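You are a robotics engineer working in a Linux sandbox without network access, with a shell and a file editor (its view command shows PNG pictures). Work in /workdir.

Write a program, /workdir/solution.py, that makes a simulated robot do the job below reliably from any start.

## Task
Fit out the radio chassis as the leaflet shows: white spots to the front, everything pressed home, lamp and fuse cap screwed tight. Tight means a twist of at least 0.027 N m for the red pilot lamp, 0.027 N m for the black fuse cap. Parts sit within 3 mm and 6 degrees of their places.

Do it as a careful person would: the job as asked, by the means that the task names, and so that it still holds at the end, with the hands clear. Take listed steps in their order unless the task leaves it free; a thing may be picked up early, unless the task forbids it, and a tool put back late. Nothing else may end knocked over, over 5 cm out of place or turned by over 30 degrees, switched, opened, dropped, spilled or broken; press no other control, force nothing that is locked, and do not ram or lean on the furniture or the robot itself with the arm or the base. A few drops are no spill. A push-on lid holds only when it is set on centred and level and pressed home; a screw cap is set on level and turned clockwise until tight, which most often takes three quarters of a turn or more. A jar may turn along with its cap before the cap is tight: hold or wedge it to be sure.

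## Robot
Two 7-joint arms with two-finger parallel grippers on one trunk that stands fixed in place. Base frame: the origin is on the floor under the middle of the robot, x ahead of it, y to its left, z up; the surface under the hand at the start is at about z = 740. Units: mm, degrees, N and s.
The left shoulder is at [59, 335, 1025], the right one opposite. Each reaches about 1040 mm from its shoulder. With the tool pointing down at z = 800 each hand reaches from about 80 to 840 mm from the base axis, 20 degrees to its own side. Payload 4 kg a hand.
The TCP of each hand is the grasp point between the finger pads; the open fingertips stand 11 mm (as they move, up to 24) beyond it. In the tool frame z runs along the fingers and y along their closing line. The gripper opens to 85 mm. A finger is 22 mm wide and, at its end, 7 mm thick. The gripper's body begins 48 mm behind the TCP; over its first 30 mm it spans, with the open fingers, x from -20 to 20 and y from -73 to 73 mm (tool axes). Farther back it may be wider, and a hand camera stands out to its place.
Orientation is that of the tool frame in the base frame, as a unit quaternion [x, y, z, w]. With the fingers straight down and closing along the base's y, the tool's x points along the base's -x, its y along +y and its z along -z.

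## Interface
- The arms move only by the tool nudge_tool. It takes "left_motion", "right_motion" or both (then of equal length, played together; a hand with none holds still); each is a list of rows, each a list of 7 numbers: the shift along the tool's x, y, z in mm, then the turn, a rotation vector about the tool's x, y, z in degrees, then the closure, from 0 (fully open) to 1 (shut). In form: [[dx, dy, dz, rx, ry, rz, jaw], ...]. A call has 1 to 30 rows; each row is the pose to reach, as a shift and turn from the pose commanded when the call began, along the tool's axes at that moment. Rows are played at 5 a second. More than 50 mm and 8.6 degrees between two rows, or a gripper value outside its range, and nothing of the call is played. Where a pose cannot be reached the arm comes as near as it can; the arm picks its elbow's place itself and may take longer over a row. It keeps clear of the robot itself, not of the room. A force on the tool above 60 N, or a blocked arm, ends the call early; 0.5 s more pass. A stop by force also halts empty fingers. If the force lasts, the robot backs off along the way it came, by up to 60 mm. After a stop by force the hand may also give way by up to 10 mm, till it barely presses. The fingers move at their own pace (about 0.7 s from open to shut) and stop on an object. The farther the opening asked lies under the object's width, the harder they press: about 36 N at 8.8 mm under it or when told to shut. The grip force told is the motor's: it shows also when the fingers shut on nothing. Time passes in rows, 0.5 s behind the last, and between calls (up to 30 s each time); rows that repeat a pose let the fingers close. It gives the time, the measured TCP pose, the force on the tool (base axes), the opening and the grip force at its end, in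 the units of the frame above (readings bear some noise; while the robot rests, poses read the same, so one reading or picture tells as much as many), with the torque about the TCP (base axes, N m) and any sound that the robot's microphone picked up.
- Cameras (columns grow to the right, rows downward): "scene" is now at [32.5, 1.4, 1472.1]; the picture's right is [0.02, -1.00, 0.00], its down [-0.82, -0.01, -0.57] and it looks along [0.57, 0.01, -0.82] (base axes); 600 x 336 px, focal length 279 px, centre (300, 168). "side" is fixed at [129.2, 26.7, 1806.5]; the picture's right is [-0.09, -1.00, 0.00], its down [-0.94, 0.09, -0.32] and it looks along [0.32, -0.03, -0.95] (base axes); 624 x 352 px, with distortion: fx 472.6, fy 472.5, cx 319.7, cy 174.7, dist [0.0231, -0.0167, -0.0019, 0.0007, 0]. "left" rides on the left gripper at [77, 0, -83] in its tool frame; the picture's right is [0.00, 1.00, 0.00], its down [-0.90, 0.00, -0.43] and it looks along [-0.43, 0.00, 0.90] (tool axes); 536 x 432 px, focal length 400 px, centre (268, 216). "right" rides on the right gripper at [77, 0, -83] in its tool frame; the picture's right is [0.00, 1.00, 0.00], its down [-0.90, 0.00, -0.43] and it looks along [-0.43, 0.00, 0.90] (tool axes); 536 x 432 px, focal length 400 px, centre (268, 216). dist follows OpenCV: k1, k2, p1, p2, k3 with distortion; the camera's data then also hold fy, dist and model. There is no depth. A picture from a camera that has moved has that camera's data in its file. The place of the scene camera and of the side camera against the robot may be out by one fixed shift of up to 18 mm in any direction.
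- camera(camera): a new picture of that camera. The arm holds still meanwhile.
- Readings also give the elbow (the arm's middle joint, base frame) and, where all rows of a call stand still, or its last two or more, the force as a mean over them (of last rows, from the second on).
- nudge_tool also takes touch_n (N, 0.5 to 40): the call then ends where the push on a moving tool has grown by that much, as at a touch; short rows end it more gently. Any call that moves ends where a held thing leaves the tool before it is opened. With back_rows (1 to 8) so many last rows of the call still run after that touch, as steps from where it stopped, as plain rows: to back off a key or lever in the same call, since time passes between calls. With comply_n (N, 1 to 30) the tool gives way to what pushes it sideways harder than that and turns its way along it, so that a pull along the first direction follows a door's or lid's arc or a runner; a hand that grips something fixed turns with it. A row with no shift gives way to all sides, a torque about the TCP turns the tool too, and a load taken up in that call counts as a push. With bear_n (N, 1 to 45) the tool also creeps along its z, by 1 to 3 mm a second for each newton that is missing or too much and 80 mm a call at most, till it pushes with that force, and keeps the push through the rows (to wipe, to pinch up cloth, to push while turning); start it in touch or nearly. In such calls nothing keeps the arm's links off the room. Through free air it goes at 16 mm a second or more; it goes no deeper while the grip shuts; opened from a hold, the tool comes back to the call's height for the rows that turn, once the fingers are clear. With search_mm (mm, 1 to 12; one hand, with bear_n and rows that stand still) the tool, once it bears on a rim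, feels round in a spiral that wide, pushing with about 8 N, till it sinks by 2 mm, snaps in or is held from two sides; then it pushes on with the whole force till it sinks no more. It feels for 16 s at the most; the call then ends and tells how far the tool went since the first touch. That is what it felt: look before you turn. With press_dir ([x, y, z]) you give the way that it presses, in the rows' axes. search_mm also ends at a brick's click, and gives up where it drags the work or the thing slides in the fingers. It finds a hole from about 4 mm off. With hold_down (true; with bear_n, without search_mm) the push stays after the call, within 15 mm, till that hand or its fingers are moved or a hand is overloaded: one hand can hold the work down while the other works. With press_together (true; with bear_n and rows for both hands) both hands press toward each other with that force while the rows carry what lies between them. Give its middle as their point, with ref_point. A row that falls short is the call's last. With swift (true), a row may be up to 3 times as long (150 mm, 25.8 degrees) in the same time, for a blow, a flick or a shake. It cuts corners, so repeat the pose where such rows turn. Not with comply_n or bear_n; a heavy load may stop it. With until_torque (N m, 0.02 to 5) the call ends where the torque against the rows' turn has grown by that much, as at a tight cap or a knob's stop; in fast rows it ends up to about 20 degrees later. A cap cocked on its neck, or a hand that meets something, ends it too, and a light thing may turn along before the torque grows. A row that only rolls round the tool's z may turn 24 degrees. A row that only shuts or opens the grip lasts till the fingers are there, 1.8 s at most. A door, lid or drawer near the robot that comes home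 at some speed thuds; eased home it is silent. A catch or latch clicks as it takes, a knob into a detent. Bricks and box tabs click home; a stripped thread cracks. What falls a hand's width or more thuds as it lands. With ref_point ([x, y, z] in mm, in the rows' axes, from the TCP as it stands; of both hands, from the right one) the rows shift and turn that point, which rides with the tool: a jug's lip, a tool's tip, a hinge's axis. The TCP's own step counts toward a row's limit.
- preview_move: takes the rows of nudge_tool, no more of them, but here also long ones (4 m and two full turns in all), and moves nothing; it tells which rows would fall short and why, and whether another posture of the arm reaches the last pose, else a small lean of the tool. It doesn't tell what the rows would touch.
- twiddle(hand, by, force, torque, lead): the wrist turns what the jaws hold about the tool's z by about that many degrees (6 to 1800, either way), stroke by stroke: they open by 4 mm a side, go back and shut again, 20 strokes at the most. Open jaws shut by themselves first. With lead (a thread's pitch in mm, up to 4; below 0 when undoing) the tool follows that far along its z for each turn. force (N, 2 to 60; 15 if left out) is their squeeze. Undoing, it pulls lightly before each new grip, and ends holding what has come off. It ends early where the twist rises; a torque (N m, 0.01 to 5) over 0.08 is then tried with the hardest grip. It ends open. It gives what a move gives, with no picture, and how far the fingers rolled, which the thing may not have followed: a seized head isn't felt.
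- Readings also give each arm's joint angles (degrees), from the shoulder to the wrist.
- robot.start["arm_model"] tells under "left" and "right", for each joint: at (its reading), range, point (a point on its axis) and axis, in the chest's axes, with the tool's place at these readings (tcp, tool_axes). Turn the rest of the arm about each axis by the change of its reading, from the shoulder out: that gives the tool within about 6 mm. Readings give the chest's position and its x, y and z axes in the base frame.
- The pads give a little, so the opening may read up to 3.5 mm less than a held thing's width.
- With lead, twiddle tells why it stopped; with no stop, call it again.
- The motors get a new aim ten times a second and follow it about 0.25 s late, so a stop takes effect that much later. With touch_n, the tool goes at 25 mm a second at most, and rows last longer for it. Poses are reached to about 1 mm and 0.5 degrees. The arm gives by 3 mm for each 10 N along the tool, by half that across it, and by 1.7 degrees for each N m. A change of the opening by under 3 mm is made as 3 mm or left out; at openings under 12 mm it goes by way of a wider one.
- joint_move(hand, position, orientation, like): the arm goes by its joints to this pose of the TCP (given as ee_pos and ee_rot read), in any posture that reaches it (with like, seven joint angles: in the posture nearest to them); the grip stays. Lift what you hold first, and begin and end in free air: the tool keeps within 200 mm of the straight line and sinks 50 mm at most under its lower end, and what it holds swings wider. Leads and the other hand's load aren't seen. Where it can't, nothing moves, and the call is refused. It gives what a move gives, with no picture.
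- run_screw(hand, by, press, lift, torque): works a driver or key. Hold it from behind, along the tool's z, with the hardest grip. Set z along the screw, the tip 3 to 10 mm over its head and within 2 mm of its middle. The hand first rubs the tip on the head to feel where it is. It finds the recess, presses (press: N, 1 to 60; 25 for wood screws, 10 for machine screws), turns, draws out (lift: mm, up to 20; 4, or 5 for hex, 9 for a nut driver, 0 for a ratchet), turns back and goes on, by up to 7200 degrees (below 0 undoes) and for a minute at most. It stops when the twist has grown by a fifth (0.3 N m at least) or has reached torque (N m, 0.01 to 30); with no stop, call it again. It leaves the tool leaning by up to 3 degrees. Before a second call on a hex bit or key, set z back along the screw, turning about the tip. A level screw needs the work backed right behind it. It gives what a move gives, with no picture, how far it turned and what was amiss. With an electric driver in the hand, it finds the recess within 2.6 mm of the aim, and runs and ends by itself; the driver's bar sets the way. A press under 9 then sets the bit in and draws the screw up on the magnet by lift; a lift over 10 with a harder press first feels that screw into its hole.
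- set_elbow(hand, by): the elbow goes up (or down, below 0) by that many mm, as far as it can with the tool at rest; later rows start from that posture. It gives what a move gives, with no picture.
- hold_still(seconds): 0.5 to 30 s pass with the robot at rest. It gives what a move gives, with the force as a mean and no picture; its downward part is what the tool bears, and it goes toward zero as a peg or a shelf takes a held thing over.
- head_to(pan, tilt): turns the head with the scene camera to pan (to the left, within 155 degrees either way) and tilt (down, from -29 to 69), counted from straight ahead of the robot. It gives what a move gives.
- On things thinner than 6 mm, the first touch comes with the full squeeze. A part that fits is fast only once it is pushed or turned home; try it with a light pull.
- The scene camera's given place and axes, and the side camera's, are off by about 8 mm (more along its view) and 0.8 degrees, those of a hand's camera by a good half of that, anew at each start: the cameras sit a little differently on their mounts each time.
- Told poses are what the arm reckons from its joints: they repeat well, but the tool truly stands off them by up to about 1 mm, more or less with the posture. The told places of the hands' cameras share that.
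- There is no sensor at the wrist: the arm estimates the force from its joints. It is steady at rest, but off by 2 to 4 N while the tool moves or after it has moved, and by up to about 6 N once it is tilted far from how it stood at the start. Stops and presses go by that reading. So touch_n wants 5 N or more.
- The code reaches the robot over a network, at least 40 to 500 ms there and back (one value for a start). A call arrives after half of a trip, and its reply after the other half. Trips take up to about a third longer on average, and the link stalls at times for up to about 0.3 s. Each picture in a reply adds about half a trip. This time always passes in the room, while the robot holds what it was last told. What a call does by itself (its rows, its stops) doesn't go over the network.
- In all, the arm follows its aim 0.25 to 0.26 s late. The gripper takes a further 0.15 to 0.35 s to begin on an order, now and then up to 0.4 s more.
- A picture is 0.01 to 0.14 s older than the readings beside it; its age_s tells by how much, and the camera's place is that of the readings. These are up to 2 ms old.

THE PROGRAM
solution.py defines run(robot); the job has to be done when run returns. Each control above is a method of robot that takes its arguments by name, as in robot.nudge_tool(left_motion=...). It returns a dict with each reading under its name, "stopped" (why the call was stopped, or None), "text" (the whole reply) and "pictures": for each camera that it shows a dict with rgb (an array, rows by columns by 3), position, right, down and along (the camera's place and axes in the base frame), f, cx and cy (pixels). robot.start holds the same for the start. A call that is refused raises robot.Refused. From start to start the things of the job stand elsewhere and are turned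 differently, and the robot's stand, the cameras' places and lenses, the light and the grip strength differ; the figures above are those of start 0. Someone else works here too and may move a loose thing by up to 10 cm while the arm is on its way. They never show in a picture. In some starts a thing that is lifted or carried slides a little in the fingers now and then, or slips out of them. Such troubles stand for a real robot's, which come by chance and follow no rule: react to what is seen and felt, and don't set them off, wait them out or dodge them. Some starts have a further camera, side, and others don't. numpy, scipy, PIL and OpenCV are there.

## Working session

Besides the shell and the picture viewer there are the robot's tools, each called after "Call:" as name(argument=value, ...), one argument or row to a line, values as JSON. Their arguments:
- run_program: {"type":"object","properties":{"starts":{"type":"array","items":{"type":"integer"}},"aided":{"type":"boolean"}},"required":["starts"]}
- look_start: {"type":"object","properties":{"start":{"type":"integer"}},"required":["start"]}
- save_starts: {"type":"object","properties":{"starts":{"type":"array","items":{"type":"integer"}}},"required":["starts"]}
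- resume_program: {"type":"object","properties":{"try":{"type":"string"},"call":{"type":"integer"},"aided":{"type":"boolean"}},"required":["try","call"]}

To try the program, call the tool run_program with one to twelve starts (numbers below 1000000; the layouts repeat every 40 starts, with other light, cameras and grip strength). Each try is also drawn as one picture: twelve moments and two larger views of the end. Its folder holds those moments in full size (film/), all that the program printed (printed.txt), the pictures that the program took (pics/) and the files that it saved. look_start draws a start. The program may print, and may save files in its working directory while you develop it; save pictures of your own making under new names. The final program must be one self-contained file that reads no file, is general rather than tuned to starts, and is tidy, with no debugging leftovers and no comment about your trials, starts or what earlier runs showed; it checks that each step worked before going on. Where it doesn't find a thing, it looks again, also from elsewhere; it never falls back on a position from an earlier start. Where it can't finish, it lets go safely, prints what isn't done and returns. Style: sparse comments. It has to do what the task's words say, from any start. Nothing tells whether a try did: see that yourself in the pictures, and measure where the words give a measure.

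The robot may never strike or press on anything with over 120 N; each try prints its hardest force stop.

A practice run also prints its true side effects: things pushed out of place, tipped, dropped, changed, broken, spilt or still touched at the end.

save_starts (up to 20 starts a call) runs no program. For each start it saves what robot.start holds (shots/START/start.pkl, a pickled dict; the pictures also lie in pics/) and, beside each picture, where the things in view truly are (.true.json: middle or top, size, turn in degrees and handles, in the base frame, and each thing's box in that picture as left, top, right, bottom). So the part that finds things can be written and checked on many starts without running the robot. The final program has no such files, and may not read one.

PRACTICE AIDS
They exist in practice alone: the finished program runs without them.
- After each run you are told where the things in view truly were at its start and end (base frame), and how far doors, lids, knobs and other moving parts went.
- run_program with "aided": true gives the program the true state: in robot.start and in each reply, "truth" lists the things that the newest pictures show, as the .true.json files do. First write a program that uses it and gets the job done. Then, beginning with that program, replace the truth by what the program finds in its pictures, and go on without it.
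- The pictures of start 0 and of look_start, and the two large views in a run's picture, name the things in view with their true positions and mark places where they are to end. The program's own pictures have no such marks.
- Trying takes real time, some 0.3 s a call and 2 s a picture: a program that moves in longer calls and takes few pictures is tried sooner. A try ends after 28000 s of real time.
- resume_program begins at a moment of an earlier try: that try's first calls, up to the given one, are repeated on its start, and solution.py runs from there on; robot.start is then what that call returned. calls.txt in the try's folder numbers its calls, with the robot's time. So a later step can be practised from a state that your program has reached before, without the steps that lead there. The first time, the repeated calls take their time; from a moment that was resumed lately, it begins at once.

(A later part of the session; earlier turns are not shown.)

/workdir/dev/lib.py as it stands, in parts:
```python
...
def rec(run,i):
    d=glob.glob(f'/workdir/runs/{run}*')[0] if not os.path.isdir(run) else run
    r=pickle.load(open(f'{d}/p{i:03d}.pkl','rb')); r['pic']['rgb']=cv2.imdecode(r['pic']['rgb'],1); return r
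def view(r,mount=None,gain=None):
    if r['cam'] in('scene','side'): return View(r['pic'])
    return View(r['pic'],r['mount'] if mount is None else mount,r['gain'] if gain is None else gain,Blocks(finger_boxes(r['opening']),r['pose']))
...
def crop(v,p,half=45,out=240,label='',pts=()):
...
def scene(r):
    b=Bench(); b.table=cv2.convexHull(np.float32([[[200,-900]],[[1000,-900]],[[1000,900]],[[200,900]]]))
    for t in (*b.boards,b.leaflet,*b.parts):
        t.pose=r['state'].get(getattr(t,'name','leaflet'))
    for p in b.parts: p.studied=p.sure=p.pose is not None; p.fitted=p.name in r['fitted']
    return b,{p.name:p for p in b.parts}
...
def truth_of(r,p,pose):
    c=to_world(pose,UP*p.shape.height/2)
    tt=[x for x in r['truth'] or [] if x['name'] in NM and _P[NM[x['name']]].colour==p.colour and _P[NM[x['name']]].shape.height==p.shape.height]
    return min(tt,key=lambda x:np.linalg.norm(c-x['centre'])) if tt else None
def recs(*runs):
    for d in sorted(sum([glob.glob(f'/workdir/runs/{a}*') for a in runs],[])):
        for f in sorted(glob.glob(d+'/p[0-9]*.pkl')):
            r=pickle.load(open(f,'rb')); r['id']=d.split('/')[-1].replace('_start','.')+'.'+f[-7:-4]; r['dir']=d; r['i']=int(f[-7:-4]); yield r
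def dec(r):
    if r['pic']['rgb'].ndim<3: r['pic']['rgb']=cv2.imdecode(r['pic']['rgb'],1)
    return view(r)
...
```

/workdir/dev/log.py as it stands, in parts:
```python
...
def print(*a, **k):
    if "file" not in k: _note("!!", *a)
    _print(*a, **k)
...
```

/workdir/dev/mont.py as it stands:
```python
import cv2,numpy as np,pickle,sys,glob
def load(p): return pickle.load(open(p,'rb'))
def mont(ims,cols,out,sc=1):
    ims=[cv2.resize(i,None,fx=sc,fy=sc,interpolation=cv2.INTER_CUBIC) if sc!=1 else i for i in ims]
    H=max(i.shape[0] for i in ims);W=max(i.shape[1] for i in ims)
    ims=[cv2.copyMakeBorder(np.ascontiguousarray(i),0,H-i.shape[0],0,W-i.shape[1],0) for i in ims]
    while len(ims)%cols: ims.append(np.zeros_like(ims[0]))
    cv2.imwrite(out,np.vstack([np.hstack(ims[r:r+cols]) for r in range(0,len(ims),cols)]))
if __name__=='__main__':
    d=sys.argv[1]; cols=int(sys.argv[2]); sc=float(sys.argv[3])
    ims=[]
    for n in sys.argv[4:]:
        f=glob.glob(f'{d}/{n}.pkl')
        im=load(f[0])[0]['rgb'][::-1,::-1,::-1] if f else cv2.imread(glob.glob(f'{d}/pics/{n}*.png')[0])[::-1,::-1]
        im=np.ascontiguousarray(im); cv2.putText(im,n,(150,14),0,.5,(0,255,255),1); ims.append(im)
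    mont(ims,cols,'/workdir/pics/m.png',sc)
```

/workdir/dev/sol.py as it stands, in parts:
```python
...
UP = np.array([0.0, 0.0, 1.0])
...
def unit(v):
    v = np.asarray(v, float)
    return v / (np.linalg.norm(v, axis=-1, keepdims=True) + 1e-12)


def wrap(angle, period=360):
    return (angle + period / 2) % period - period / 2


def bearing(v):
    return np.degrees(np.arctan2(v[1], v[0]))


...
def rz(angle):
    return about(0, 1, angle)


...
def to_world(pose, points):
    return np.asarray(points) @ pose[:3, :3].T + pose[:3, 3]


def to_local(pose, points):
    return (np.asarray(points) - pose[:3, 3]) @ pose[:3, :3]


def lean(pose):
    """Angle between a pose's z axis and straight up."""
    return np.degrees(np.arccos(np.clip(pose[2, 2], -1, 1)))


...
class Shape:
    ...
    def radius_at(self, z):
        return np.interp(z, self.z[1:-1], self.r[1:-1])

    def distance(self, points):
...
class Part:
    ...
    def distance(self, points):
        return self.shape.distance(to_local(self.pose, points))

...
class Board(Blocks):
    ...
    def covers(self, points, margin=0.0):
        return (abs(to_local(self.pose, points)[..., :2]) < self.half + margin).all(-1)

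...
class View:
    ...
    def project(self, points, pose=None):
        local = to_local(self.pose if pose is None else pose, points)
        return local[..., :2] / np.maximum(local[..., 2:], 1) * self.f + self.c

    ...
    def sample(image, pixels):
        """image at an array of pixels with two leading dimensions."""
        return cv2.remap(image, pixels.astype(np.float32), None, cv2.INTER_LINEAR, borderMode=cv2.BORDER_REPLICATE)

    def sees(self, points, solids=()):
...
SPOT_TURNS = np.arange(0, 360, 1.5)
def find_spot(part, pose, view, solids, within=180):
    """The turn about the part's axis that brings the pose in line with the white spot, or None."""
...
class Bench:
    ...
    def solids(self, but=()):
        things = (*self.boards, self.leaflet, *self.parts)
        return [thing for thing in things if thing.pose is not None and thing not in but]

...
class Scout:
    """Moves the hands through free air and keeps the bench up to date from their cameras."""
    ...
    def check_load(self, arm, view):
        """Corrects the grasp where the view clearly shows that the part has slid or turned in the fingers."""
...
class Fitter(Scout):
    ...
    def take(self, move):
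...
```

```bash
cd /workdir && cat src/g_scout.py && cat dev/mk_spot.py dev/t_spot.py dev/t_load2.py
```

```text
# ---------------------------------------------------------------- getting about and looking

class Scout:
    """Moves the hands through free air and keeps the bench up to date from their cameras."""

    def __init__(self, robot):
        self.robot, self.bench = robot, Bench()
        self.left, self.right = self.arms = Arm(robot, "left"), Arm(robot, "right")
        self.active = None

    def travel(self, arm, goal, opening=None):
        if arm.posture(goal, 0) is None:
            raise Trouble("a pose is out of reach")
        if opening is not None and not arm.load:
            arm.jaw = float(1 - opening / 85)
        if not arm.is_at(arm.aim):
            arm.aim = arm.pose

        def room(pose):
            least = self.bench.hand_room(pose, max(arm.opening, 85 * (1 - arm.jaw)), [arm.load])
            if arm.load:
                body = arm.load.shape.hull
                least = min(least, self.bench.room(to_world(pose @ inverse(arm.grasp), body), but=[arm.load]))
            return least

        wanted = min(room(arm.aim) - 1, room(goal) - 1, 22)
        for extra in (0, 25, 50, 80, 120, 170):
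            poses = arm.route(goal, max(arm.aim[2, 3], goal[2, 3]) + extra)
            if all(room(pose) >= wanted for pose in poses):
                break
        stopped = arm.play(poses)
        if not arm.is_at(goal):
            stopped = arm.swing(goal)
        if not arm.is_at(goal):
            raise Trouble(f"the {arm.side} arm fell short: {stopped}")

    def park(self, arm):
        poses = [tool_pose((380, 620 * arm.sign, 1010), (0, 0, tilt_and_spin(arm.aim)[2] + turn))
                 for turn in (0, 60, -60, 120, -120)]
        goal = min((pose for pose in poses if arm.posture(pose) is not None), key=arm.effort)
        self.travel(arm, goal)
        if arm.is_twisted():
            arm.swing(goal)

    def use(self, arm):
        if arm is not self.active:
            self.park(self.right if arm is self.left else self.left)
            self.active = arm

    def viewpoint(self, arm, point, azimuth, seen_at):
        """A tool pose that has the point at seen_at in its frame and the camera toward the azimuth."""
        axis = unit(np.cross(UP, arm.shoulder - point))
        for tilt, back in itertools.product((0, 8, 16, 24, 32, 42, -12, -24), (0, 40)):
            pose = tool_pose(point, (*axis[:2] * tilt, azimuth)) @ shift(*np.negative(seen_at) - back * UP)
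            if arm.slack(pose) > 10 and arm.posture(pose) is not None and self.bench.hand_room(pose, 85) > 20:
                return pose
        return None

    def picture(self, arm):
        picture = self.robot.camera(camera=arm.side)["pictures"][arm.side]
        view = View(picture, arm.mount_error, arm.gain, Blocks(finger_boxes(arm.opening), arm.pose))
        if arm.mount_error.any():
            self.bench.add_table(view)
        return view

    def look_round(self, arm, point, seen_at, count):
        """Views from all sides, taken in one sweep of the wrist."""
        self.use(arm)
        sweeps = []
        for first in np.arange(0, 360 / count, 15):
            poses = [self.viewpoint(arm, point, first + i * 360 / count, seen_at) for i in range(count)]
            sweep = sorted(((arm.posture(pose)[6], pose) for pose in poses if pose is not None), key=lambda s: s[0])
            sweeps += [sweep, sweep[::-1]] if sweep else []
        views = []
        for _, pose in min(sweeps, key=lambda s: abs(s[0][0] - arm.joints[6]) - 360 * len(s), default=[]):
            self.travel(arm, pose, 85)
            views.append(self.picture(arm))
        return views

    def look_from(self, arm, point, azimuth, seen_at, but=()):
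        """A view of the point from as near to the azimuth as the arm reaches and nothing hides it."""
        self.use(arm)
        for turn in sorted(range(-165, 181, 15), key=abs):
            pose = self.viewpoint(arm, point, azimuth + turn, seen_at)
            if pose is not None and not any(solid.hides(point[None], to_world(pose, CAMERA))[0]
                                            for solid in self.bench.solids(but)):
                self.travel(arm, pose, 85)
                return self.picture(arm)
        raise Trouble("there is no place to look from")

    def overview(self):
        """Places the boards roughly from the head camera."""
        bench = self.bench
        for pan, tilt in ((0, 55), (0, 42), (25, 50), (-25, 50), (0, 68)):
            self.robot.head_to(pan=pan, tilt=tilt)
            scene = View(self.robot.camera(camera="scene")["pictures"]["scene"])
            pose, fit = match_board(bench.chassis, [scene], (560, 0), 350, range(0, 360, 5), 6)
            sides = [match_board(bench.tray, [scene], pose[:3, 3] + [0, y, 0], 230, range(0, 180, 6), 6)
                     for y in (330, -330)]
            if fit > 0.42 and min(fit for _, fit in sides) > 0.3:
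                bench.chassis.pose, bench.rack.pose, bench.tray.pose = pose, sides[0][0], sides[1][0]
                scene.correct(np.zeros(6), colour_gain(bench.chassis, [scene]))
                bench.leaflet.pose = find_leaflet([scene], bench.chassis)
                return
        raise Trouble("the chassis, the rack and the tray are not in sight")

    def calibrate(self, arm):
        """Finds, on the chassis, how the hand camera sits on its mount and how it renders colours."""
        chassis = self.bench.chassis
        for height in (150, 175, 130):
            before = chassis.pose
            views = self.look_round(arm, before[:3, 3], (0, 0, height), 4)
            views += self.look_round(arm, before[:3, 3], (-90, 0, height + 70), 2)
            yaws = bearing(before[:3, 0]) + np.arange(-12, 13, 2)
            chassis.pose, _ = match_board(chassis, views, before[:3, 3], 130, yaws, 3)
            mount_error, chassis.pose, miss = calibrate_camera(chassis, views)
            if miss < 0.8:
                for view in views:
                    view.correct(mount_error, arm.gain)
                arm.mount_error, arm.gain = mount_error, colour_gain(chassis, views)
                return
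        raise Trouble(f"the chassis is not clear in the {arm.side} hand's camera")

    def sweep(self, arm, board, count):
        """Looks over the rack or the tray, places it exactly and returns the views."""
        bench, views = self.bench, []
        for height in (290, 250, 320):
            views += self.look_round(arm, board.pose[:3, 3], (0, 0, height), count)
            yaws = bearing(board.pose[:3, 0]) + np.add.outer(np.arange(0, 360, 90), np.arange(-10, 11, 2)).ravel()
            pose, _ = match_board(board, views, board.pose[:3, 3], 120, yaws, 3, [bench.chassis])
            board.pose, support, _ = refine_board(board, pose, views, [bench.chassis])
            if support > 0.4:
                return views
        raise Trouble(f"the {board.name} is not clear in the {arm.side} hand's camera")

    def survey(self):
        bench = self.bench
        for arm in self.arms:
            self.park(arm)
        self.overview()
        rough = bench.chassis.pose
        plugs = [part for part in bench.parts if part.kind == "plug"]
        others = [part for part in bench.parts if part.kind != "plug"]
        for arm, board, count, parts, reach in ((self.left, bench.rack, 6, plugs, 400),
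                                                (self.right, bench.tray, 3, others, 260)):
            self.calibrate(arm)
            views = self.sweep(arm, board, count)
            bench.identify(parts, views, board.pose[:3, 3], reach)
        bench.leaflet.pose = shift(*np.clip((bench.chassis.pose - rough)[:2, 3], -30, 30)) @ bench.leaflet.pose
        for part in bench.parts:
            if not part.sure:
                with suppress(Trouble):
                    self.search(part)

    def nearest_arm(self, point):
        return min(self.arms, key=lambda arm: np.linalg.norm(arm.shoulder - point) - 120 * (arm is self.active))

    def search(self, part):
        """Looks for a part round where it was last, and then over the whole bench."""
        bench = self.bench
        store = bench.rack if part.kind == "plug" else bench.tray
        places = [] if part.pose is None else [(part.centre, 190, 170)]
        places += [(store.pose[:3, 3], 290, 340), (bench.chassis.pose[:3, 3], 230, 300)]
        places += [(place, 230, 220) for place in circle(*store.pose[:3, 3], 200, 4)[0]]
        for place, height, reach in places:
            place = np.r_[place[:2], bench.ground(place)]
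            views = self.look_round(self.nearest_arm(place), place, (0, 0, height), 3 if reach < 300 else 5)
            _, support, count = refine_board(store, store.pose, views, [bench.chassis])
            if support < 0.25 and count > 100:
                views += self.sweep(self.nearest_arm(store.pose[:3, 3]), store, 3)
            bench.review(views)
            bench.identify([other for other in bench.parts if not (other.sure or other.fitted)], views, place, reach)
            if part.sure:
                return
        part.pose = None
        raise Trouble("it is nowhere to be seen")

    def confirm(self, part, *views):
        """Takes the part's exact pose from close views; returns whether they show its white spot."""
        pose, merit = self.bench.recognise(part, views, part.centre, 130)
        if merit < 0.35:
            part.sure = False
            raise Trouble("it is not where it was")
        part.is_seen_at(pose)
        if part.period != 360 or lean(pose) > 11:
            return False
        turn = find_spot(part, part.pose, views[-1], self.bench.solids([part]))
        part.pose = part.pose @ rz(turn or 0)
        return turn is not None

    def study(self, part):
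        """Looks closely at a lying part, to tell its ends apart, or for the white spot of a standing one."""
        arm = self.nearest_arm(part.centre)
        if lean(part.pose) > 11:
            axis = part.pose[:3, 2]
            sides = bearing(axis * np.copysign(1, -axis[2])) + max(80 - 130 * abs(axis[2]), 35) * np.array([1, -1])
            sides = sorted(sides, key=lambda side: abs(wrap(side - bearing(arm.aim[:3, 0]))))
            self.confirm(part, *(self.look_from(arm, part.centre, side, (0, 0, 140), [part]) for side in sides))
        front, sides = bearing(-self.bench.rack.pose[:3, 1]), itertools.islice(part.sides, 6)
        while part.period == 360 and lean(part.pose) < 11:
            side = next(sides, None)
            if side is None:
                raise Trouble("its white spot is not to be seen")
            if self.confirm(part, self.look_from(arm, to_world(part.pose, 25 * UP), front + side, (-40, 0, 135), [part])):
                break
        part.studied = True

    def check_load(self, arm, view):
        """Corrects the grasp where the view clearly shows that the part has slid or turned in the fingers."""
        part = arm.load
        matcher, ends = self.bench.matcher(part, [view], masked=False), np.outer([0, part.shape.middle], UP)
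        plumb = arm.pose @ ry(bearing(-arm.pose[2, 2::-2]))
        still = refine_part(part.shape, part.pose, [view], [], (0.5, 0.3, 0.8, 0.3, 0.5, 0.5), plumb, (4, 3, 2, 1.5))
        pads = arm.pose @ shift(z=14)
        slips = [shift(z=-drop) for drop in (0, 4, 8, 13, 19, 26)]
        slips += [pads @ ry(droop) @ inverse(pads) for droop in (-40, -26, -13, 13, 26, 40)] * int(still[1] < 0.3)
        fits = [refine_part(part.shape, slip @ part.pose, [view], [], (1, 0.3, 4, 0.3, 3, 1), plumb,
                            (10, 7, 5, 3, 2, 1.5)) for slip in slips]

        def slide(pose):
            return np.linalg.norm(to_world(pose, ends) - to_world(part.pose, ends), axis=1).max()

        def merit(fit):
            return fit[1] + 2 * matcher.rate(fit[0][None], overrun=0)[0] - slide(fit[0]) / 80

        seen, support = best = max(still, *fits, key=merit)
        if slide(seen) > 2.5 and merit(best) > merit(still) + (0.1 if support > 0.38 else 0.25):
            part.pose = seen
        turn = find_spot(part, seen, view, [], 25) if part.period == 360 and part.studied else None
        if turn is not None and abs(turn) > 2.5:
            part.pose = part.pose @ rz(turn)
        arm.grasp = inverse(part.pose) @ arm.pose

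    def check_board(self, arm, board, view):
        """Follows a board in a view, or in more if it is not where it was; returns how it has moved."""
        before, solids = board.pose, self.bench.solids([self.bench.leaflet])
        board.pose, support, count = refine_board(board, before, [view], solids, (1.5, 1.5, 0.3))
        if support < 0.35 and count > 40 and board is self.bench.chassis:
            views = self.look_round(arm, before[:3, 3], (70, 0, 260), 3)
            pose, _ = match_board(board, views, before[:3, 3], 120, bearing(before[:3, 0]) + np.arange(-40, 41, 2), 3)
            board.pose, _, _ = refine_board(board, pose, views)
        for part in self.bench.parts:
            if part.fitted:
                part.pose = self.bench.seat(part, part.home)
        return board.pose @ inverse(before)

    def inspect(self):
        """Whether every part is seen in its place; those that two looks miss count as undone again."""
        bench = self.bench
        centre = bench.chassis.pose[:3, 3]
        arm = self.nearest_arm(centre)
        views = self.look_round(arm, centre, (0, 0, 210), 3)
        for part in bench.parts:
            if bench.is_gone(part, views) and bench.is_gone(part, self.look_round(arm, part.centre, (0, 0, 160), 4)):
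                part.fitted = part.sure = False
        return all(part.fitted for part in bench.parts)
from lib import *
out=[]
for r in recs(*sys.argv[1:]):
    if r['cam']=='scene' or not r['truth'] or len(r['state'])<12: continue
    b,P=scene(r); v=None
    for p in b.parts:
        if p.period!=360 or p.pose is None or p.fitted: continue
        x=truth_of(r,p,p.pose)
        if not x or x['tilt']>4 or 'yaw' not in x or lean(p.pose)>3 or np.linalg.norm(to_world(p.pose,UP*p.shape.height/2)-x['centre'])>3: continue
        if np.linalg.norm(to_world(r['pose'],CAMERA)-p.centre)>230: continue
        v=v or dec(r)
        if not v.sees(to_world(p.pose,[[0,0,10],[20,0,20],[-20,0,20],[0,20,20],[0,-20,20]]),[b.chassis]).sum()>3: continue
        held=r['load']==p.name
        pose=refine_part(p.shape,p.pose,[v],[],(.6,.5,.3,.3,.4,1),r["pose"],(4,3,2,1.5))[0] if held else refine_part(p.shape,p.pose,[v],b.solids([p]),(2,2,.3,.6,.6,4))[0]
        pose=pose@rz(x['yaw']-bearing(pose[:3,0]))
        out.append((r['dir'],r['i'],r['id'],p.name,held,pose))
pickle.dump(out,open('/workdir/dev/spots.pkl','wb')); print(len(out))
from lib import *
D=pickle.load(open('/workdir/dev/spots.pkl','rb')); rows=[]; ims=[]
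for d,i,id_,name,held,pose in D:
    r=rec(d,i); v=view(r); b,P=scene(r); p=P[name]
    e=to_local(pose,v.eye)-22*UP; az=wrap(bearing(e)+90); el=np.degrees(np.arctan2(e[2],np.hypot(*e[:2])))
    t=find_spot(p,pose,v,[] if held else b.solids([p]))
    rows.append((name.split()[-1],held,az,el,t,id_))
    if (t is None and abs(az)<55) or (t is not None and abs(t)>3): ims.append(crop(v,to_world(pose,UP*35),30,200,f'{id_[4:]} {az:.0f} {t and round(t)}',[(to_world(pose@rz(t or 0),[(x,-15,z) for x in(-2.5,2.5) for z in np.arange(17.5,27.5,1.5)]),(0,0,255))]))
for k in('capacitor','coil','valve'):
  for h in(0,1):
    print(k,h,' '.join(f"{a:.0f}/{e:.0f}:{'-' if t is None else round(t,1)}" for n,hh,a,e,t,_ in sorted(rows,key=lambda r:r[2]) if n==k and hh==h and (t is not None or abs(a)<75)))
if ims: mont(ims[:40],8,'/workdir/pics/m.png',1)
from lib import *
import types
n=0
for r in recs(*sys.argv[1:]):
    if not r.get('load'): continue
    v=dec(r); b,P=scene(r); part=P[r['load']]; n+=1; part.studied=False
    arm=types.SimpleNamespace(load=part,pose=r['pose']); before=part.pose
    Scout.check_load(types.SimpleNamespace(bench=b),arm,v)
    t=truth_of(r,part,before); e=lambda p: np.linalg.norm(to_world(p,UP*part.shape.height/2)-t['centre']) if t else np.nan
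    s=np.linalg.norm((part.pose-before)[:3,3])
    if s>5.5 or 5<e(part.pose)<40: print(r['id'][4:],part.name[:9],f'slide {s:.1f} err {e(before):.1f}>{e(part.pose):.1f} lean {lean(before):.0f}>{lean(part.pose):.0f}',t and t['tilt'],flush=True)
```

```bash
cd /workdir && cat dev/log.py dev/lib.py; ls runs; du -sh runs; df -h /workdir | tail -1
```

```text
# ---- dev hook: logging
import pickle as _pk, time as _tm
_LOG = {"pics": 0, "t0": _tm.time(), "n": 0, "arms": {}}
np.set_printoptions(suppress=True, linewidth=250)
def _note(*text):
    with open("log.txt", "a") as f: print(*text, file=f)
class _Spy:
    def __init__(self, robot):
        self._r = robot; self.start = robot.start; self.Refused = robot.Refused
    def __getattr__(self, tool):
        def go(**kw):
            _LOG["n"] += 1
            try:
                r = getattr(self._r, tool)(**kw)
            except self._r.Refused as e:
                _note(f"#{_LOG['n']} REFUSED {tool} {e}"); raise
            if tool == "camera":
                cam = kw["camera"]; arm = _LOG["arms"].get(cam); b = _LOG.get("bench")
                pic = dict(r["pictures"][cam]); pic["rgb"] = cv2.imencode(".png", np.asarray(pic["rgb"]))[1]
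                rec = dict(pic=pic, cam=cam, truth=r.get("truth"), call=_LOG["n"], state={getattr(t, "name", "leaflet"): t.pose for t in b.solids()} if b else {},
                           fitted=[p.name for p in b.parts if p.fitted] if b else [])
                if arm: rec.update(pose=arm.pose, opening=arm.opening, mount=arm.mount_error, gain=arm.gain, load=arm.load and arm.load.name, grasp=arm.grasp)
                _pk.dump(rec, open(f"p{_LOG['pics']:03d}.pkl", "wb"))
                _note(f"#{_LOG['n']} PIC{_LOG['pics']} {cam}"); _LOG["pics"] += 1
                if r.get("truth"): _LOG["truth"] = r["truth"]
                return r
            side = kw.get("hand") or ("left" if "left_motion" in kw else "right")
            if side + "_ee_pos" not in r:
                _note(f"#{_LOG['n']} {tool} {r.get('text')}"); return r
            opts = {k: v for k, v in kw.items() if not k.endswith("_motion") and k not in ("like", "position", "orientation", "hand", "press_dir", "ref_point")}
            pose = shift(*r[side + "_ee_pos"]); pose[:3, :3] = Rotation.from_quat(r[side + "_ee_rot"]).as_matrix()
            f = lambda v, d=0: ",".join(f"{x:.{d}f}" for x in v)
            _LOG["clock"] = r["clock"]
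            _note(f"#{_LOG['n']} t={r['clock']:.0f} {side[0]} {tool[:5]}{len(kw.get(side + '_motion', []))} {opts or ''} p={f(pose[:3,3],1)} a={f(tilt_and_spin(pose))} w={r[side+'_grip_width']:.1f} F={f(r[side+'_force'])} q={f(r[side+'_joint angles'])} {r.get('heard') or ''} {str(r['stopped'] or '').replace('the force on the tool changed by as much as w', 'TOUCH|').split('|')[0][:150]} {[v for k, v in r.items() if 'since the first' in k or k == 'fingers rolled'] or ''}")
            return r
        return go
_ainit, _binit = Arm.__init__, Bench.__init__
def _a(self, robot, side):
    _ainit(self, robot, side); _LOG["arms"][side] = self
def _b(self):
    _binit(self); _LOG["bench"] = self
Arm.__init__, Bench.__init__ = _a, _b
_NM = {'black fuse cap':'fuse cap','red pilot lamp':'pilot lamp','tuning knob':'tuning knob','small radio knob':'volume knob','black crystal holder':'crystal','orange capacitor':'capacitor','green plug-in coil':'green coil','yellow plug-in coil':'yellow coil','blue plug-in coil':'blue coil','screening can':'can over the green coil','red radio valve':'red valve','gold radio valve':'gold valve','grey radio valve':'grey valve','clear radio valve':'clear valve'}
def _err(part, pose):
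    if pose is None or "truth" not in _LOG: return ""
    P = {p.name: p for p in _LOG["bench"].parts}; c = to_world(pose, UP * part.shape.height / 2)
    tt = [x for x in _LOG["truth"] if x["name"] in _NM and P[_NM[x["name"]]].shape is part.shape]
    if not tt: return "T?"
    x = min(tt, key=lambda x: np.linalg.norm(c - x["centre"]))
    return f"err={(c - x['centre']).round(1)} tilt={lean(pose):.0f}/{x['tilt']} yaw={bearing(pose[:3, 0]):.0f}/{x.get('yaw')}"
def _hook(cls, name, after):
    if not hasattr(cls, name): return
    inner = getattr(cls, name)
    def outer(*a, **k):
        t = _tm.process_time(); r = inner(*a, **k)
        text = after(r, *a, **k)
        if text: _note("   ", name, text, f"({_tm.process_time() - t:.1f}s)")
        return r
    setattr(cls, name, outer)
_hook(Bench, "recognise", lambda r, b, part, views, *a, **k: f"{part.name} n={len(views)} merit={r[1]:.2f} " + (f"at={r[0][:3,3].round()} lean={lean(r[0]):.0f} " if r[0] is not None else "") + _err(part, r[0]))
def _move(m):
    if not m: return "NONE"
    a, b = m.part.pose @ m.grasp, m.target @ m.grasp
    return f"{m.part.name} {m.purpose.upper()} {m.arm.side} cost={m.cost:.0f} w={m.width:.0f}/{m.opening:.0f} tips={to_world(m.grasp, UP * tip_length(m.width)).round()} from {a[:3,3].round()}{tilt_and_spin(a).round()} to {b[:3,3].round()}{tilt_and_spin(b).round()}"
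_hook(Planner, "plan", lambda r, *a: _move(r))
_hook(Planner, "make_room", lambda r, *a: _move(r))
_hook(Fitter, "stroke", lambda r, *a: f"twist={r:.3f}")
_hook(Bench, "is_gone", lambda r, b, part, v: r and part.name)
def _bench(r, s):
    b = s.bench; _pk.dump(dict(poses=[t.pose for t in (*b.boards, b.leaflet, *b.parts)], table=b.table), open("bench.pkl", "wb"))
_hook(Scout, "survey", _bench)
_cl = Scout.check_load
def _check_load(s, arm, view):
    before = arm.load.pose; r = _cl(s, arm, view); p = arm.load
    d = (p.pose - before)[:3, 3] @ arm.pose[:3, :3]; t = Rotation.from_matrix((p.pose @ inverse(before))[:3, :3]).as_rotvec(degrees=True) @ arm.pose[:3, :3]
    _note("    load", p.name, "foot moved", d.round(1), "turned", t.round(1), _err(p, p.pose)); return r
Scout.check_load = _check_load
_rb, _fs = refine_board, find_spot
def refine_board(board, pose, *a):
    r = _rb(board, pose, *a); d = inverse(pose) @ r[0]
    _note("    board", board.name, d[:2, 3].round(1), round(bearing(d[:, 0]), 2), f"support={r[1]:.2f} n={r[2]}"); return r
def find_spot(part, *a):
    r = _fs(part, *a); _note("    spot", part.name, r if r is None else round(r, 1)); return r
_print = print
def print(*a, **k):
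    if "file" not in k: _note("!!", *a)
    _print(*a, **k)
_cal = calibrate_camera
def calibrate_camera(*a):
    r = _cal(*a); _note("    calibrate", r[0].round(2), r[1][:2, 3].round(1), round(bearing(r[1][:3, 0]), 2), round(r[2], 2)); return r
_run = run
def run(robot):
    try:
        _run(_Spy(robot))
    finally:
        print("real", round(_tm.time() - _LOG["t0"]), "cpu", round(_tm.process_time()), "pics", _LOG["pics"])
import sys,pickle,glob,time,json,os
sys.path.insert(0,'/workdir/dev')
from sol import *
from mont import mont
np.set_printoptions(suppress=True,linewidth=220,precision=2)
def rec(run,i):
    d=glob.glob(f'/workdir/runs/{run}*')[0] if not os.path.isdir(run) else run
    r=pickle.load(open(f'{d}/p{i:03d}.pkl','rb')); r['pic']['rgb']=cv2.imdecode(r['pic']['rgb'],1); return r
def view(r,mount=None,gain=None):
    if r['cam'] in('scene','side'): return View(r['pic'])
    return View(r['pic'],r['mount'] if mount is None else mount,r['gain'] if gain is None else gain,Blocks(finger_boxes(r['opening']),r['pose']))
def img(v,label='',pts=(),sc=1,raw=True):
    im=np.clip((v.raw if raw else v.rgb)[...,::-1],0,255).astype(np.uint8)
    im=cv2.resize(im,None,fx=sc,fy=sc,interpolation=cv2.INTER_CUBIC)
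    for P,c in pts:
        for u in (v.project(P)+.5)*sc-.5:
            x,y=np.round(u).astype(int)
            if 0<=x<im.shape[1] and 0<=y<im.shape[0]: im[y,x]=c
    im=np.ascontiguousarray(im[::-1,::-1]) if v.fingers else im
    cv2.putText(im,str(label),(150,14),0,.5,(0,255,255),1); return im
if __name__=='__main__':
    mont([img(view(rec(sys.argv[1],int(i))),i) for i in sys.argv[4:]],int(sys.argv[2]),'/workdir/pics/m.png',float(sys.argv[3]))
NM={'black fuse cap':'fuse cap','red pilot lamp':'pilot lamp','tuning knob':'tuning knob','small radio knob':'volume knob','black crystal holder':'crystal','orange capacitor':'capacitor','green plug-in coil':'green coil','yellow plug-in coil':'yellow coil','blue plug-in coil':'blue coil','screening can':'can over the green coil','red radio valve':'red valve','gold radio valve':'gold valve','grey radio valve':'grey valve'}
def survey(run):
    o=pickle.load(open('/workdir/dev/boards.pkl','rb'))[run]; b=Bench(); V={}
    for x,p in zip(b.boards,o['boards']): x.pose=p
    for side,ids in (('left',range(1,17)),('right',range(17,26))):
        vs=[view(rec(run,i),o[side]) for i in ids]; g=colour_gain(b.chassis,vs[:6])
        for i,v in zip(ids,vs): v.correct(o[side],g); V[i]=v
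    sv=view(rec(run,0)); sv.correct(np.zeros(6),colour_gain(b.chassis,[sv])); b.leaflet.pose=find_leaflet([sv],b.chassis)
    return b,V,rec(run,0)['truth']
RUNS=sorted(glob.glob('runs/01[12]_*'))
def crop(v,p,half=45,out=240,label='',pts=()):
    p=np.array(p,float); u=v.project(p); k=out/2/(half*v.f/np.linalg.norm(p-v.eye))
    M=np.array([[-k,0,out/2+k*u[0]],[0,-k,out/2+k*u[1]]])
    im=np.clip(cv2.warpAffine(v.rgb[...,::-1]*1.25,M,(out,out),flags=cv2.INTER_CUBIC),0,255).astype(np.uint8)
    for P,c in pts:
        for q in v.project(P)@M[:,:2].T+M[:,2]:
            x,y=np.round(q).astype(int)
            if 0<=x<out and 0<=y<out: im[y,x]=c
    cv2.putText(im,str(label),(2,12),0,.4,(0,255,255),1); return im
def best_views(V,p,n,sol=()):
    p=np.array([p],float); c=[i for i,v in V.items() if v.sees(p+[[15,0,0],[-15,0,0],[0,15,0],[0,-15,0]]).all() and v.sees(p+[0,0,12],sol).all()]
    return sorted(c,key=lambda i:np.linalg.norm(V[i].eye-p))[:n]
def scene(r):
    b=Bench(); b.table=cv2.convexHull(np.float32([[[200,-900]],[[1000,-900]],[[1000,900]],[[200,900]]]))
    for t in (*b.boards,b.leaflet,*b.parts):
        t.pose=r['state'].get(getattr(t,'name','leaflet'))
    for p in b.parts: p.studied=p.sure=p.pose is not None; p.fitted=p.name in r['fitted']
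    return b,{p.name:p for p in b.parts}
_P={p.name:p for p in Bench().parts}
def truth_of(r,p,pose):
    c=to_world(pose,UP*p.shape.height/2)
    tt=[x for x in r['truth'] or [] if x['name'] in NM and _P[NM[x['name']]].colour==p.colour and _P[NM[x['name']]].shape.height==p.shape.height]
    return min(tt,key=lambda x:np.linalg.norm(c-x['centre'])) if tt else None
def recs(*runs):
    for d in sorted(sum([glob.glob(f'/workdir/runs/{a}*') for a in runs],[])):
        for f in sorted(glob.glob(d+'/p[0-9]*.pkl')):
            r=pickle.load(open(f,'rb')); r['id']=d.split('/')[-1].replace('_start','.')+'.'+f[-7:-4]; r['dir']=d; r['i']=int(f[-7:-4]); yield r
def dec(r):
    if r['pic']['rgb'].ndim<3: r['pic']['rgb']=cv2.imdecode(r['pic']['rgb'],1)
    return view(r)
def edge_pts(shape,pose,v):
    return to_world(pose,shape.edges(to_local(pose,v.eye))[0])
def first_loads(*runs):
    last=None
    for r in recs(*runs):
        if r.get('load') and r['load']!=last: yield r
        last=r.get('load')
def dirs(*runs): return sorted(sum([glob.glob(f'/workdir/runs/{a}*') for a in runs],[]))
def bench_of(d):
    B=pickle.load(open(d+'/bench.pkl','rb')); b=Bench(); b.table=B['table']
    for t,P in zip((*b.boards,b.leaflet,*b.parts),B['poses']): t.pose=P
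    for p in b.parts: p.sure=p.pose is not None
    return b,{p.name:p for p in b.parts}
004_start0
005_start0
006_start0
007_start0
008_start0
009_start0
010_start53
010_start62
011_start53
011_start62
012_start42
012_start44
012_start49
012_start56
012_start58
012_start63
012_start66
012_start67
012_start70
012_start73
012_start76
012_start79
013_start80
013_start81
013_start82
013_start83
013_start84
013_start85
013_start86
013_start87
013_start88
013_start89
013_start90
013_start91
014_start120
014_start122
014_start123
015_start124
015_start129
015_start133
015_start142
015_start153
015_start156
016_start142
016_start62
017_start166
017_start167
017_start172
017_start174
017_start176
017_start182
017_start183
017_start184
017_start187
017_start190
017_start196
017_start199
018_start200
018_start201
018_start202
018_start203
018_start205
018_start206
018_start208
018_start210
018_start211
018_start214
018_start218
018_start227
019_start215
019_start217
019_start219
019_start220
019_start221
019_start225
019_start226
019_start228
019_start229
019_start231
019_start250
019_start251
4.1G	runs
/dev/vda        252G  5.7G   76G   7% /
```

```bash
cd /workdir/dev && cat > mk_held.py <<'E'
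from lib import *
import sol, types
out=[]
for r in recs(*sys.argv[1:]):
    if not r.get('load'): continue
    b,P=scene(r); part=P[r['load']]
    if part.period!=360 or lean(part.pose)>11 or not b.chassis.covers(part.pose[:3,3]): continue
    v=dec(r); arm=types.SimpleNamespace(load=part,pose=r['pose'])
    got=[]
    def fs(part,pose,*a):
        t=find_spot(part,pose,*a); got.append((pose,t)); return t
    sol.find_spot=fs
    Scout.check_load(types.SimpleNamespace(bench=b),arm,v)
    pose,t=got[0]; x=truth_of(r,part,pose)
    true=wrap(x['yaw']-bearing(pose[:3,0])) if x and 'yaw' in x and np.linalg.norm(to_world(pose,UP*part.shape.height/2)-x['centre'])<15 else None
    out.append((r['dir'],r['i'],r['id'],part.name,pose,t,true))
pickle.dump(out,open('held.pkl','wb')); print(len(out))
E
time python3 mk_held.py 018 019 && cat > t_held.py <<'E'
from lib import *
D=pickle.load(open('held.pkl','rb')); ims=[]; errs=[]
for d,i,id_,name,pose,t0,true in D:
    r=rec(d,i); v=view(r); b,P=scene(r); p=P[name]
    e=to_local(pose,v.eye)-22*UP; az=wrap(bearing(e)+90); el=np.degrees(np.arctan2(e[2],np.hypot(*e[:2])))
    t=find_spot(p,pose,v,[],25)
    if t is not None and true is not None: errs.append(t-true)
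    if t0 is None or t is None or (true is not None and abs(t-true)>3):
        print(id_,name,f'az {az:.0f} el {el:.0f}',t0 and round(t0,1),t and round(t,1),true and round(true,1))
        ims.append(crop(v,to_world(pose,UP*28),26,200,f'{id_[4:]} {az:.0f} {t and round(t)}',[(to_world(pose@rz(t or 0),[(x,-15,z) for x in(-2.5,2.5) for z in np.arange(19.7,30,1.5)]),(0,0,255))]))
print(len(D),len(errs),np.mean(errs),np.std(errs),np.abs(errs).max())
if ims: mont(ims[:32],8,'/workdir/pics/m.png',1)
E
python3 t_held.py
```

```text
196
018.201.080 yellow coil az 29 el 55 1.8 1.8 -2.8
018.201.093 clear valve az 44 el 61 None None None
018.201.099 gold valve az -46 el 60 None None 1.4
018.203.051 blue coil az 2 el 57 2.3 2.3 5.7
018.203.062 green coil az 31 el 54 -0.9 -0.9 -4.3
018.208.093 grey valve az -43 el 47 None None None
018.208.096 gold valve az 47 el 56 None None -1.0
018.214.047 blue coil az -43 el 52 -3.0 -3.0 1.5
018.214.048 blue coil az -40 el 53 0.2 0.2 4.0
018.214.054 green coil az -43 el 54 None None 1.4
018.218.093 red valve az 32 el 61 -5.3 -5.3 0.4
019.217.058 green coil az 14 el 59 -3.8 -3.8 0.2
019.219.061 green coil az -2 el 58 -4.3 -4.3 0.7
019.219.070 clear valve az 29 el 63 None None None
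019.221.060 yellow coil az -44 el 57 6.2 6.2 1.3
019.221.061 yellow coil az -50 el 57 None None -5.3
019.225.068 clear valve az -5 el 62 None None None
019.225.080 grey valve az -35 el 57 None None None
019.225.087 gold valve az -33 el 54 None None 7.2
019.225.088 gold valve az -32 el 54 None None 12.0
019.225.089 gold valve az -33 el 51 None None 14.1
019.225.090 gold valve az -33 el 54 None None 14.3
019.226.084 grey valve az 28 el 63 None None None
019.226.105 red valve az -33 el 67 None None -0.1
019.228.095 gold valve az 31 el 62 -5.0 -5.0 0.2
019.231.089 gold valve az 41 el 61 2.1 2.1 -2.3
019.250.076 grey valve az -45 el 50 None None None
019.251.103 gold valve az -32 el 59 None None 0.5
196 141 -0.2702141565574225 1.7558345637259996 5.657388909412077
real	0m25.247s
user	0m24.421s
sys	0m0.602s
```

View /workdir/pics/m.png

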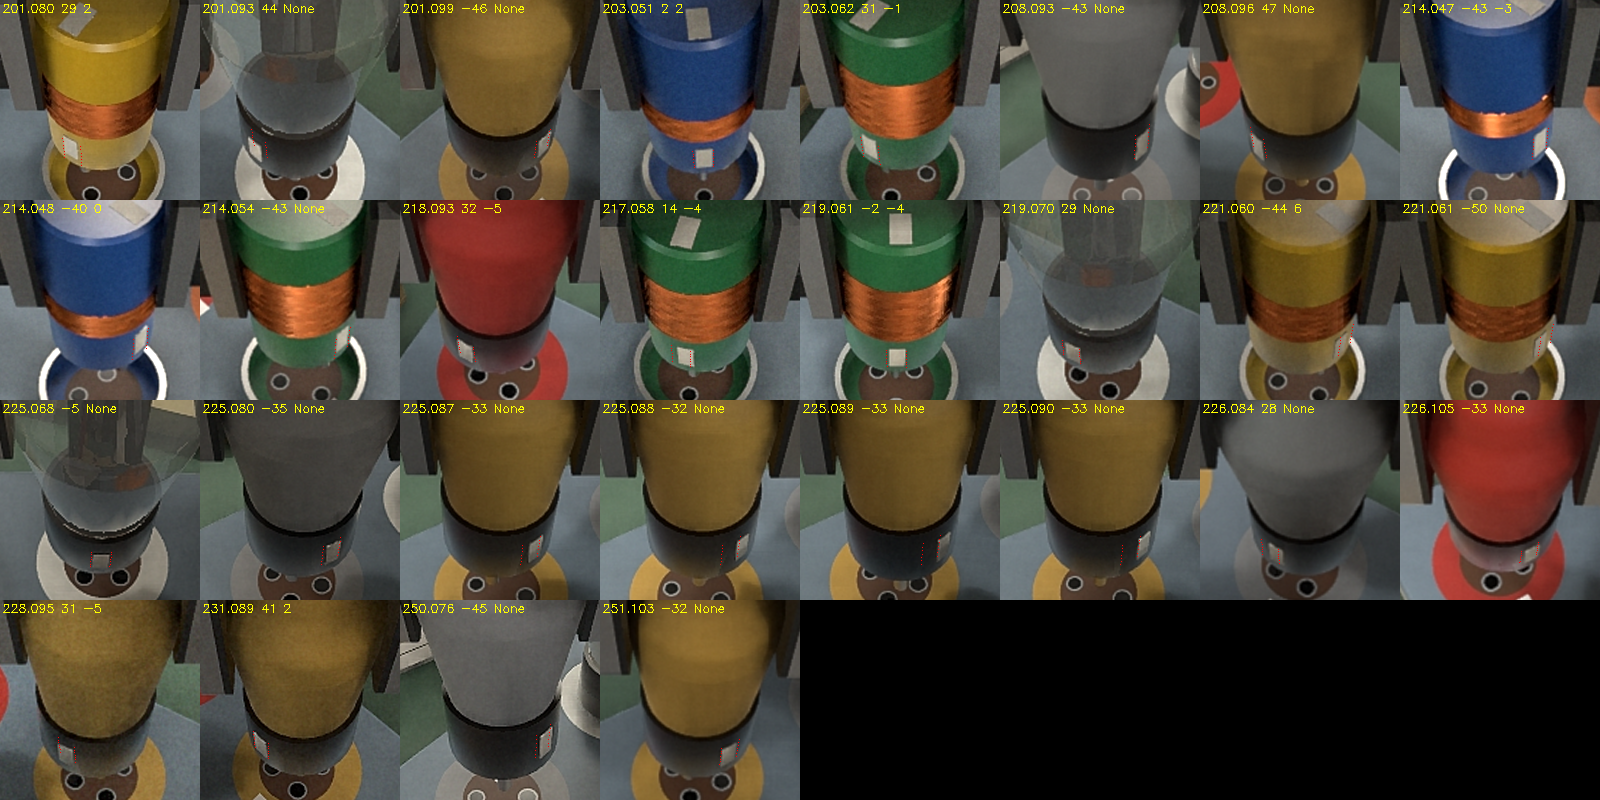

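```bash
cd /workdir/dev && cat > tmp.py <<'E'
from lib import *
D=pickle.load(open('held.pkl','rb'))
for d,i,id_,name,pose,t0,true in D:
    if t0 is not None: continue
    r=rec(d,i); view_=view(r); b,P=scene(r); part=P[name]
    centre,along,normal=np.array([0, -part.shape.radius_at(24.7) - 0.85, 24.7]), 5 * UP, np.array([0, -1, 0])
    poses=np.array([pose@rz((true or 0)+k) for k in(-4.5,0,4.5)])
    across = np.array([2.5, 0, 0]); steps = (-0.55, 0, 0.55)
    patches = [[(a, b) for b in steps] for a in (*steps, -1.9, 1.9)] + [[(a, b) for a in steps] for b in (-1.7, 1.7)]
    whiteness = 2 * np.log(view_.smooth.min(-1) + 20) - np.log(view_.smooth.max(-1) + 20)
    local = centre + np.reshape(patches, (-1, 2)) @ [across, along]
    points = local @ poses[:, :3, :3].transpose(0, 2, 1) + poses[:, None, :3, 3]
    pixels, toward = view_.project(points), unit(view_.eye - points[:, 4, None])
    values = view_.sample(whiteness, pixels).reshape(len(poses), -1, 3).mean(-1)
    size = np.linalg.norm(pixels[:, [1, 3]] - pixels[:, [7, 5]], axis=-1).min(1)
    rays = to_local(pose, points[:, 4, None] + toward * np.arange(12, 70, 8)[:, None])
    print(id_,view_.sees(points[:, 10::3], []).all(-1).astype(int),part.shape.distance(rays).min(1),size,(toward[:, 0] * (poses[:, :3, :3] @ normal)).sum(-1),values[1])
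E
python3 tmp.py
```

```text
018.201.093 [1 1 1] [4.53 4.8  5.04] [6.3  6.24 6.18] [0.23 0.26 0.29] [4.37 4.42 4.11 4.28 4.09 4.7  3.53]
018.201.099 [1 1 1] [5.23 4.96 4.67] [6.99 7.04 6.94] [0.28 0.25 0.22] [4.61 4.59 4.62 3.96 4.52 3.88 3.85]
018.208.093 [1 1 1] [7.55 7.23 6.89] [7.64 7.42 7.2 ] [0.45 0.41 0.37] [4.47 4.46 4.47 3.86 4.66 4.31 3.58]
018.208.096 [1 1 1] [5.18 5.51 5.81] [7.2  7.34 7.48] [0.24 0.28 0.32] [4.62 4.59 4.54 4.45 3.92 4.29 3.91]
018.214.054 [1 0 0] [5.81 5.52 5.2 ] [7.48 7.33 7.19] [0.36 0.33 0.29] [4.84 4.89 4.87 4.04 4.57 3.29 3.79]
019.219.070 [1 1 1] [5.1  5.28 5.43] [5.53 5.49 5.45] [0.3  0.32 0.34] [4.55 4.58 4.53 4.56 4.27 4.24 3.99]
019.221.061 [1 1 0] [5.28 5.01 4.71] [7.38 7.26 7.15] [0.33 0.29 0.26] [4.61 4.61 4.35 3.86 4.56 3.42 2.96]
019.225.068 [1 1 1] [5.94 5.93 5.88] [5.6  5.61 5.62] [0.4  0.39 0.39] [4.3  4.25 4.29 4.2  4.04 4.21 3.71]
019.225.080 [1 1 1] [6.38 6.16 5.92] [7.2  7.09 6.97] [0.4  0.37 0.35] [4.14 4.25 4.3  3.98 4.14 4.14 3.65]
019.225.087 [1 1 1] [6.72 6.46 6.17] [6.97 6.84 6.71] [0.4  0.37 0.34] [4.47 4.47 4.44 3.57 4.48 3.73 3.84]
019.225.088 [1 1 1] [6.49 6.2  5.89] [6.88 6.74 6.6 ] [0.38 0.34 0.3 ] [4.42 4.54 4.56 3.8  4.44 4.14 3.88]
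019.225.089 [1 1 1] [6.78 6.47 6.12] [6.81 6.65 6.49] [0.39 0.35 0.31] [4.18 4.25 4.34 3.7  4.3  4.05 3.64]
019.225.090 [1 1 1] [6.33 6.02 5.69] [6.82 6.69 6.55] [0.36 0.32 0.28] [4.55 4.6  4.64 3.8  4.44 4.13 3.86]
019.226.084 [1 1 1] [5.12 5.29 5.44] [5.28 5.25 5.21] [0.31 0.33 0.34] [4.28 4.39 4.4  4.63 4.12 4.01 3.94]
019.226.105 [1 1 1] [4.65 4.49 4.32] [4.49 4.54 4.6 ] [0.27 0.25 0.23] [4.47 4.54 4.49 4.41 4.26 4.3  3.86]
019.250.076 [1 1 1] [7.09 6.78 6.43] [6.8  6.62 6.44] [0.42 0.38 0.34] [4.36 4.57 4.55 3.85 4.36 4.1  3.76]
019.251.103 [1 1 1] [6.17 5.98 5.76] [6.44 6.48 6.53] [0.38 0.36 0.33] [4.5  4.42 4.36 3.89 4.3  4.07 3.79]
```

```bash
cd /workdir/dev && python3 mk_spot.py 018 019 && cat > t_spot2.py <<'E'
from lib import *
def fs(part, pose, view, solids, within=180, near=1.4, thr=0.15):
    sites = [(np.array([0, -part.shape.radius_at(24.7) - 0.85, 24.7]), 5 * UP, np.array([0, -1, 0]))]
    if "copper" in part.shape.materials:
        sites.append((np.array([0, -8.5, part.shape.height + 0.95]), np.array([0, 3.5, 0]), UP))
    poses = np.array([pose @ rz(turn) for turn in SPOT_TURNS])
    across = np.array([2.5, 0, 0])
    steps = (-0.55, 0, 0.55)
    patches = [[(a, b) for b in steps] for a in (*steps, -1.9, 1.9, -near, near)] + [[(a, b) for a in steps] for b in (-1.7, 1.7, -1.3, 1.3)]
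    whiteness = 2 * np.log(view.smooth.min(-1) + 20) - np.log(view.smooth.max(-1) + 20)
    score = np.zeros(len(poses))
    for centre, along, normal in sites:
        local = centre + np.reshape(patches, (-1, 2)) @ [across, along]
        points = local @ poses[:, :3, :3].transpose(0, 2, 1) + poses[:, None, :3, 3]
        pixels, toward = view.project(points), unit(view.eye - points[:, 4, None])
        values = view.sample(whiteness, pixels).reshape(len(poses), -1, 3).mean(-1)
        size = np.linalg.norm(pixels[:, [1, 3]] - pixels[:, [7, 5]], axis=-1).min(1)
        rays = to_local(pose, points[:, 4, None] + toward * np.arange(12, 70, 8)[:, None])
        shown = view.sees(points[:, 10::3], solids).all(-1) & (part.shape.distance(rays).min(1) > 1) & (size > 2)
        shown &= (toward[:, 0] * (poses[:, :3, :3] @ normal)).sum(-1) > 0.1
        spot, sides, ends = values[:, :3].mean(1), np.minimum(values[:,3:5],values[:,5:7]), np.minimum(values[:,7:9],values[:,9:]).mean(1)
        contrast = spot - (sides.mean(1) + ends) / 2
        framed = spot - np.maximum(sides.max(1), ends)
        best = np.argmax(framed * shown * (abs(wrap(SPOT_TURNS)) <= within))
        if framed[best] > thr + within / 900 and np.take(shown, best + np.arange(-3, 4), mode="wrap").all():
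            near_ = abs(wrap(SPOT_TURNS - SPOT_TURNS[best])) < 25
            score += np.maximum(contrast - 0.6 * contrast[best], 0) * near_
    if not score.any():
        return None
    offsets = wrap(SPOT_TURNS - SPOT_TURNS[score.argmax()])
    return wrap(SPOT_TURNS[score.argmax()] + np.average(offsets, weights=score * (abs(offsets) < 25)))
F={'old':find_spot,'1.4':fs,'1.5':lambda *a:fs(*a,near=1.5),'1.4/.1':lambda *a:fs(*a,thr=.1)}
R={k:[] for k in F}
for d,i,id_,name,pose,t0,true in pickle.load(open('held.pkl','rb')):
    r=rec(d,i); v=view(r); b,P=scene(r); p=P[name]
    for k,f in F.items(): R[k].append((f(p,pose,v,[],25),true,id_))
for k,x in R.items():
    e=[t-u for t,u,_ in x if t is not None and u is not None]
    print('held',k,'none',[i[4:] for t,u,i in x if t is None],np.std(e).round(2),np.abs(e).max().round(1),(np.abs(e)>3).sum(), 'big',[(i[4:],round(t)) for t,u,i in x if t is not None and abs(t)>4.5])
R={k:[] for k in F}
for d,i,id_,name,held,pose in pickle.load(open('spots.pkl','rb')):
    if held: continue
    r=rec(d,i); v=view(r); b,P=scene(r); p=P[name]
    e=to_local(pose,v.eye)-22*UP; az=wrap(bearing(e)+90)
    for k,f in F.items(): R[k].append((f(p,pose,v,b.solids([p]),180),az,id_))
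for k,x in R.items():
    e=np.array([t for t,u,_ in x if t is not None])
    print('free',k,len(x),'found',len(e),'missed',sum(t is None and abs(a)<55 for t,a,_ in x),'std',e[abs(e)<10].std().round(2),'>5',(abs(e)>5).sum(),'>12',(abs(e)>12).sum())
E
time python3 t_spot2.py
```

```text
717
held old none ['201.093', '201.099', '208.093', '208.096', '214.054', '219.070', '221.061', '225.068', '225.080', '225.087', '225.088', '225.089', '225.090', '226.084', '226.105', '250.076', '251.103'] 1.76 5.7 11 big [('200.079', -6), ('203.052', 5), ('203.108', 9), ('218.093', -5), ('221.056', -13), ('221.060', 6), ('221.091', -6), ('221.092', -9), ('225.047', 5), ('226.038', -8), ('228.095', -5), ('229.082', 7), ('229.083', 7)]
held 1.4 none ['201.093', '208.093', '208.096', '214.054', '219.070', '221.061', '225.068', '225.088', '225.089', '226.084', '226.105'] 1.77 6.0 12 big [('200.079', -6), ('203.052', 6), ('203.108', 9), ('218.093', -6), ('217.058', -5), ('221.056', -13), ('221.060', 6), ('221.091', -5), ('221.092', -9), ('225.047', 5), ('225.087', 6), ('225.090', 16), ('226.038', -8), ('228.095', -5), ('229.082', 7), ('229.083', 7)]
held 1.5 none ['201.093', '208.093', '208.096', '214.054', '219.070', '221.061', '225.068', '225.088', '225.089', '226.084', '226.105'] 1.77 5.9 13 big [('200.079', -6), ('203.052', 6), ('203.108', 9), ('218.093', -6), ('217.058', -5), ('221.056', -13), ('221.060', 6), ('221.091', -5), ('221.092', -10), ('225.047', 5), ('225.087', 6), ('225.090', 16), ('226.038', -8), ('228.095', -5), ('229.082', 7), ('229.083', 7)]
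held 1.4/.1 none ['214.054', '221.061', '225.068', '225.089', '226.084'] 1.77 6.0 12 big [('200.079', -6), ('203.052', 6), ('203.108', 9), ('218.093', -6), ('217.058', -5), ('221.056', -13), ('221.060', 6), ('221.091', -5), ('221.092', -9), ('225.047', 5), ('225.087', 6), ('225.088', 14), ('225.090', 16), ('226.038', -8), ('228.095', -5), ('229.082', 7), ('229.083', 7)]
free old 579 found 355 missed 41 std 1.51 >5 11 >12 1
free 1.4 579 found 362 missed 34 std 1.41 >5 10 >12 1
free 1.5 579 found 362 missed 34 std 1.42 >5 10 >12 1
free 1.4/.1 579 found 366 missed 32 std 1.41 >5 12 >12 3
real	1m7.347s
user	1m7.091s
sys	0m0.380s
```

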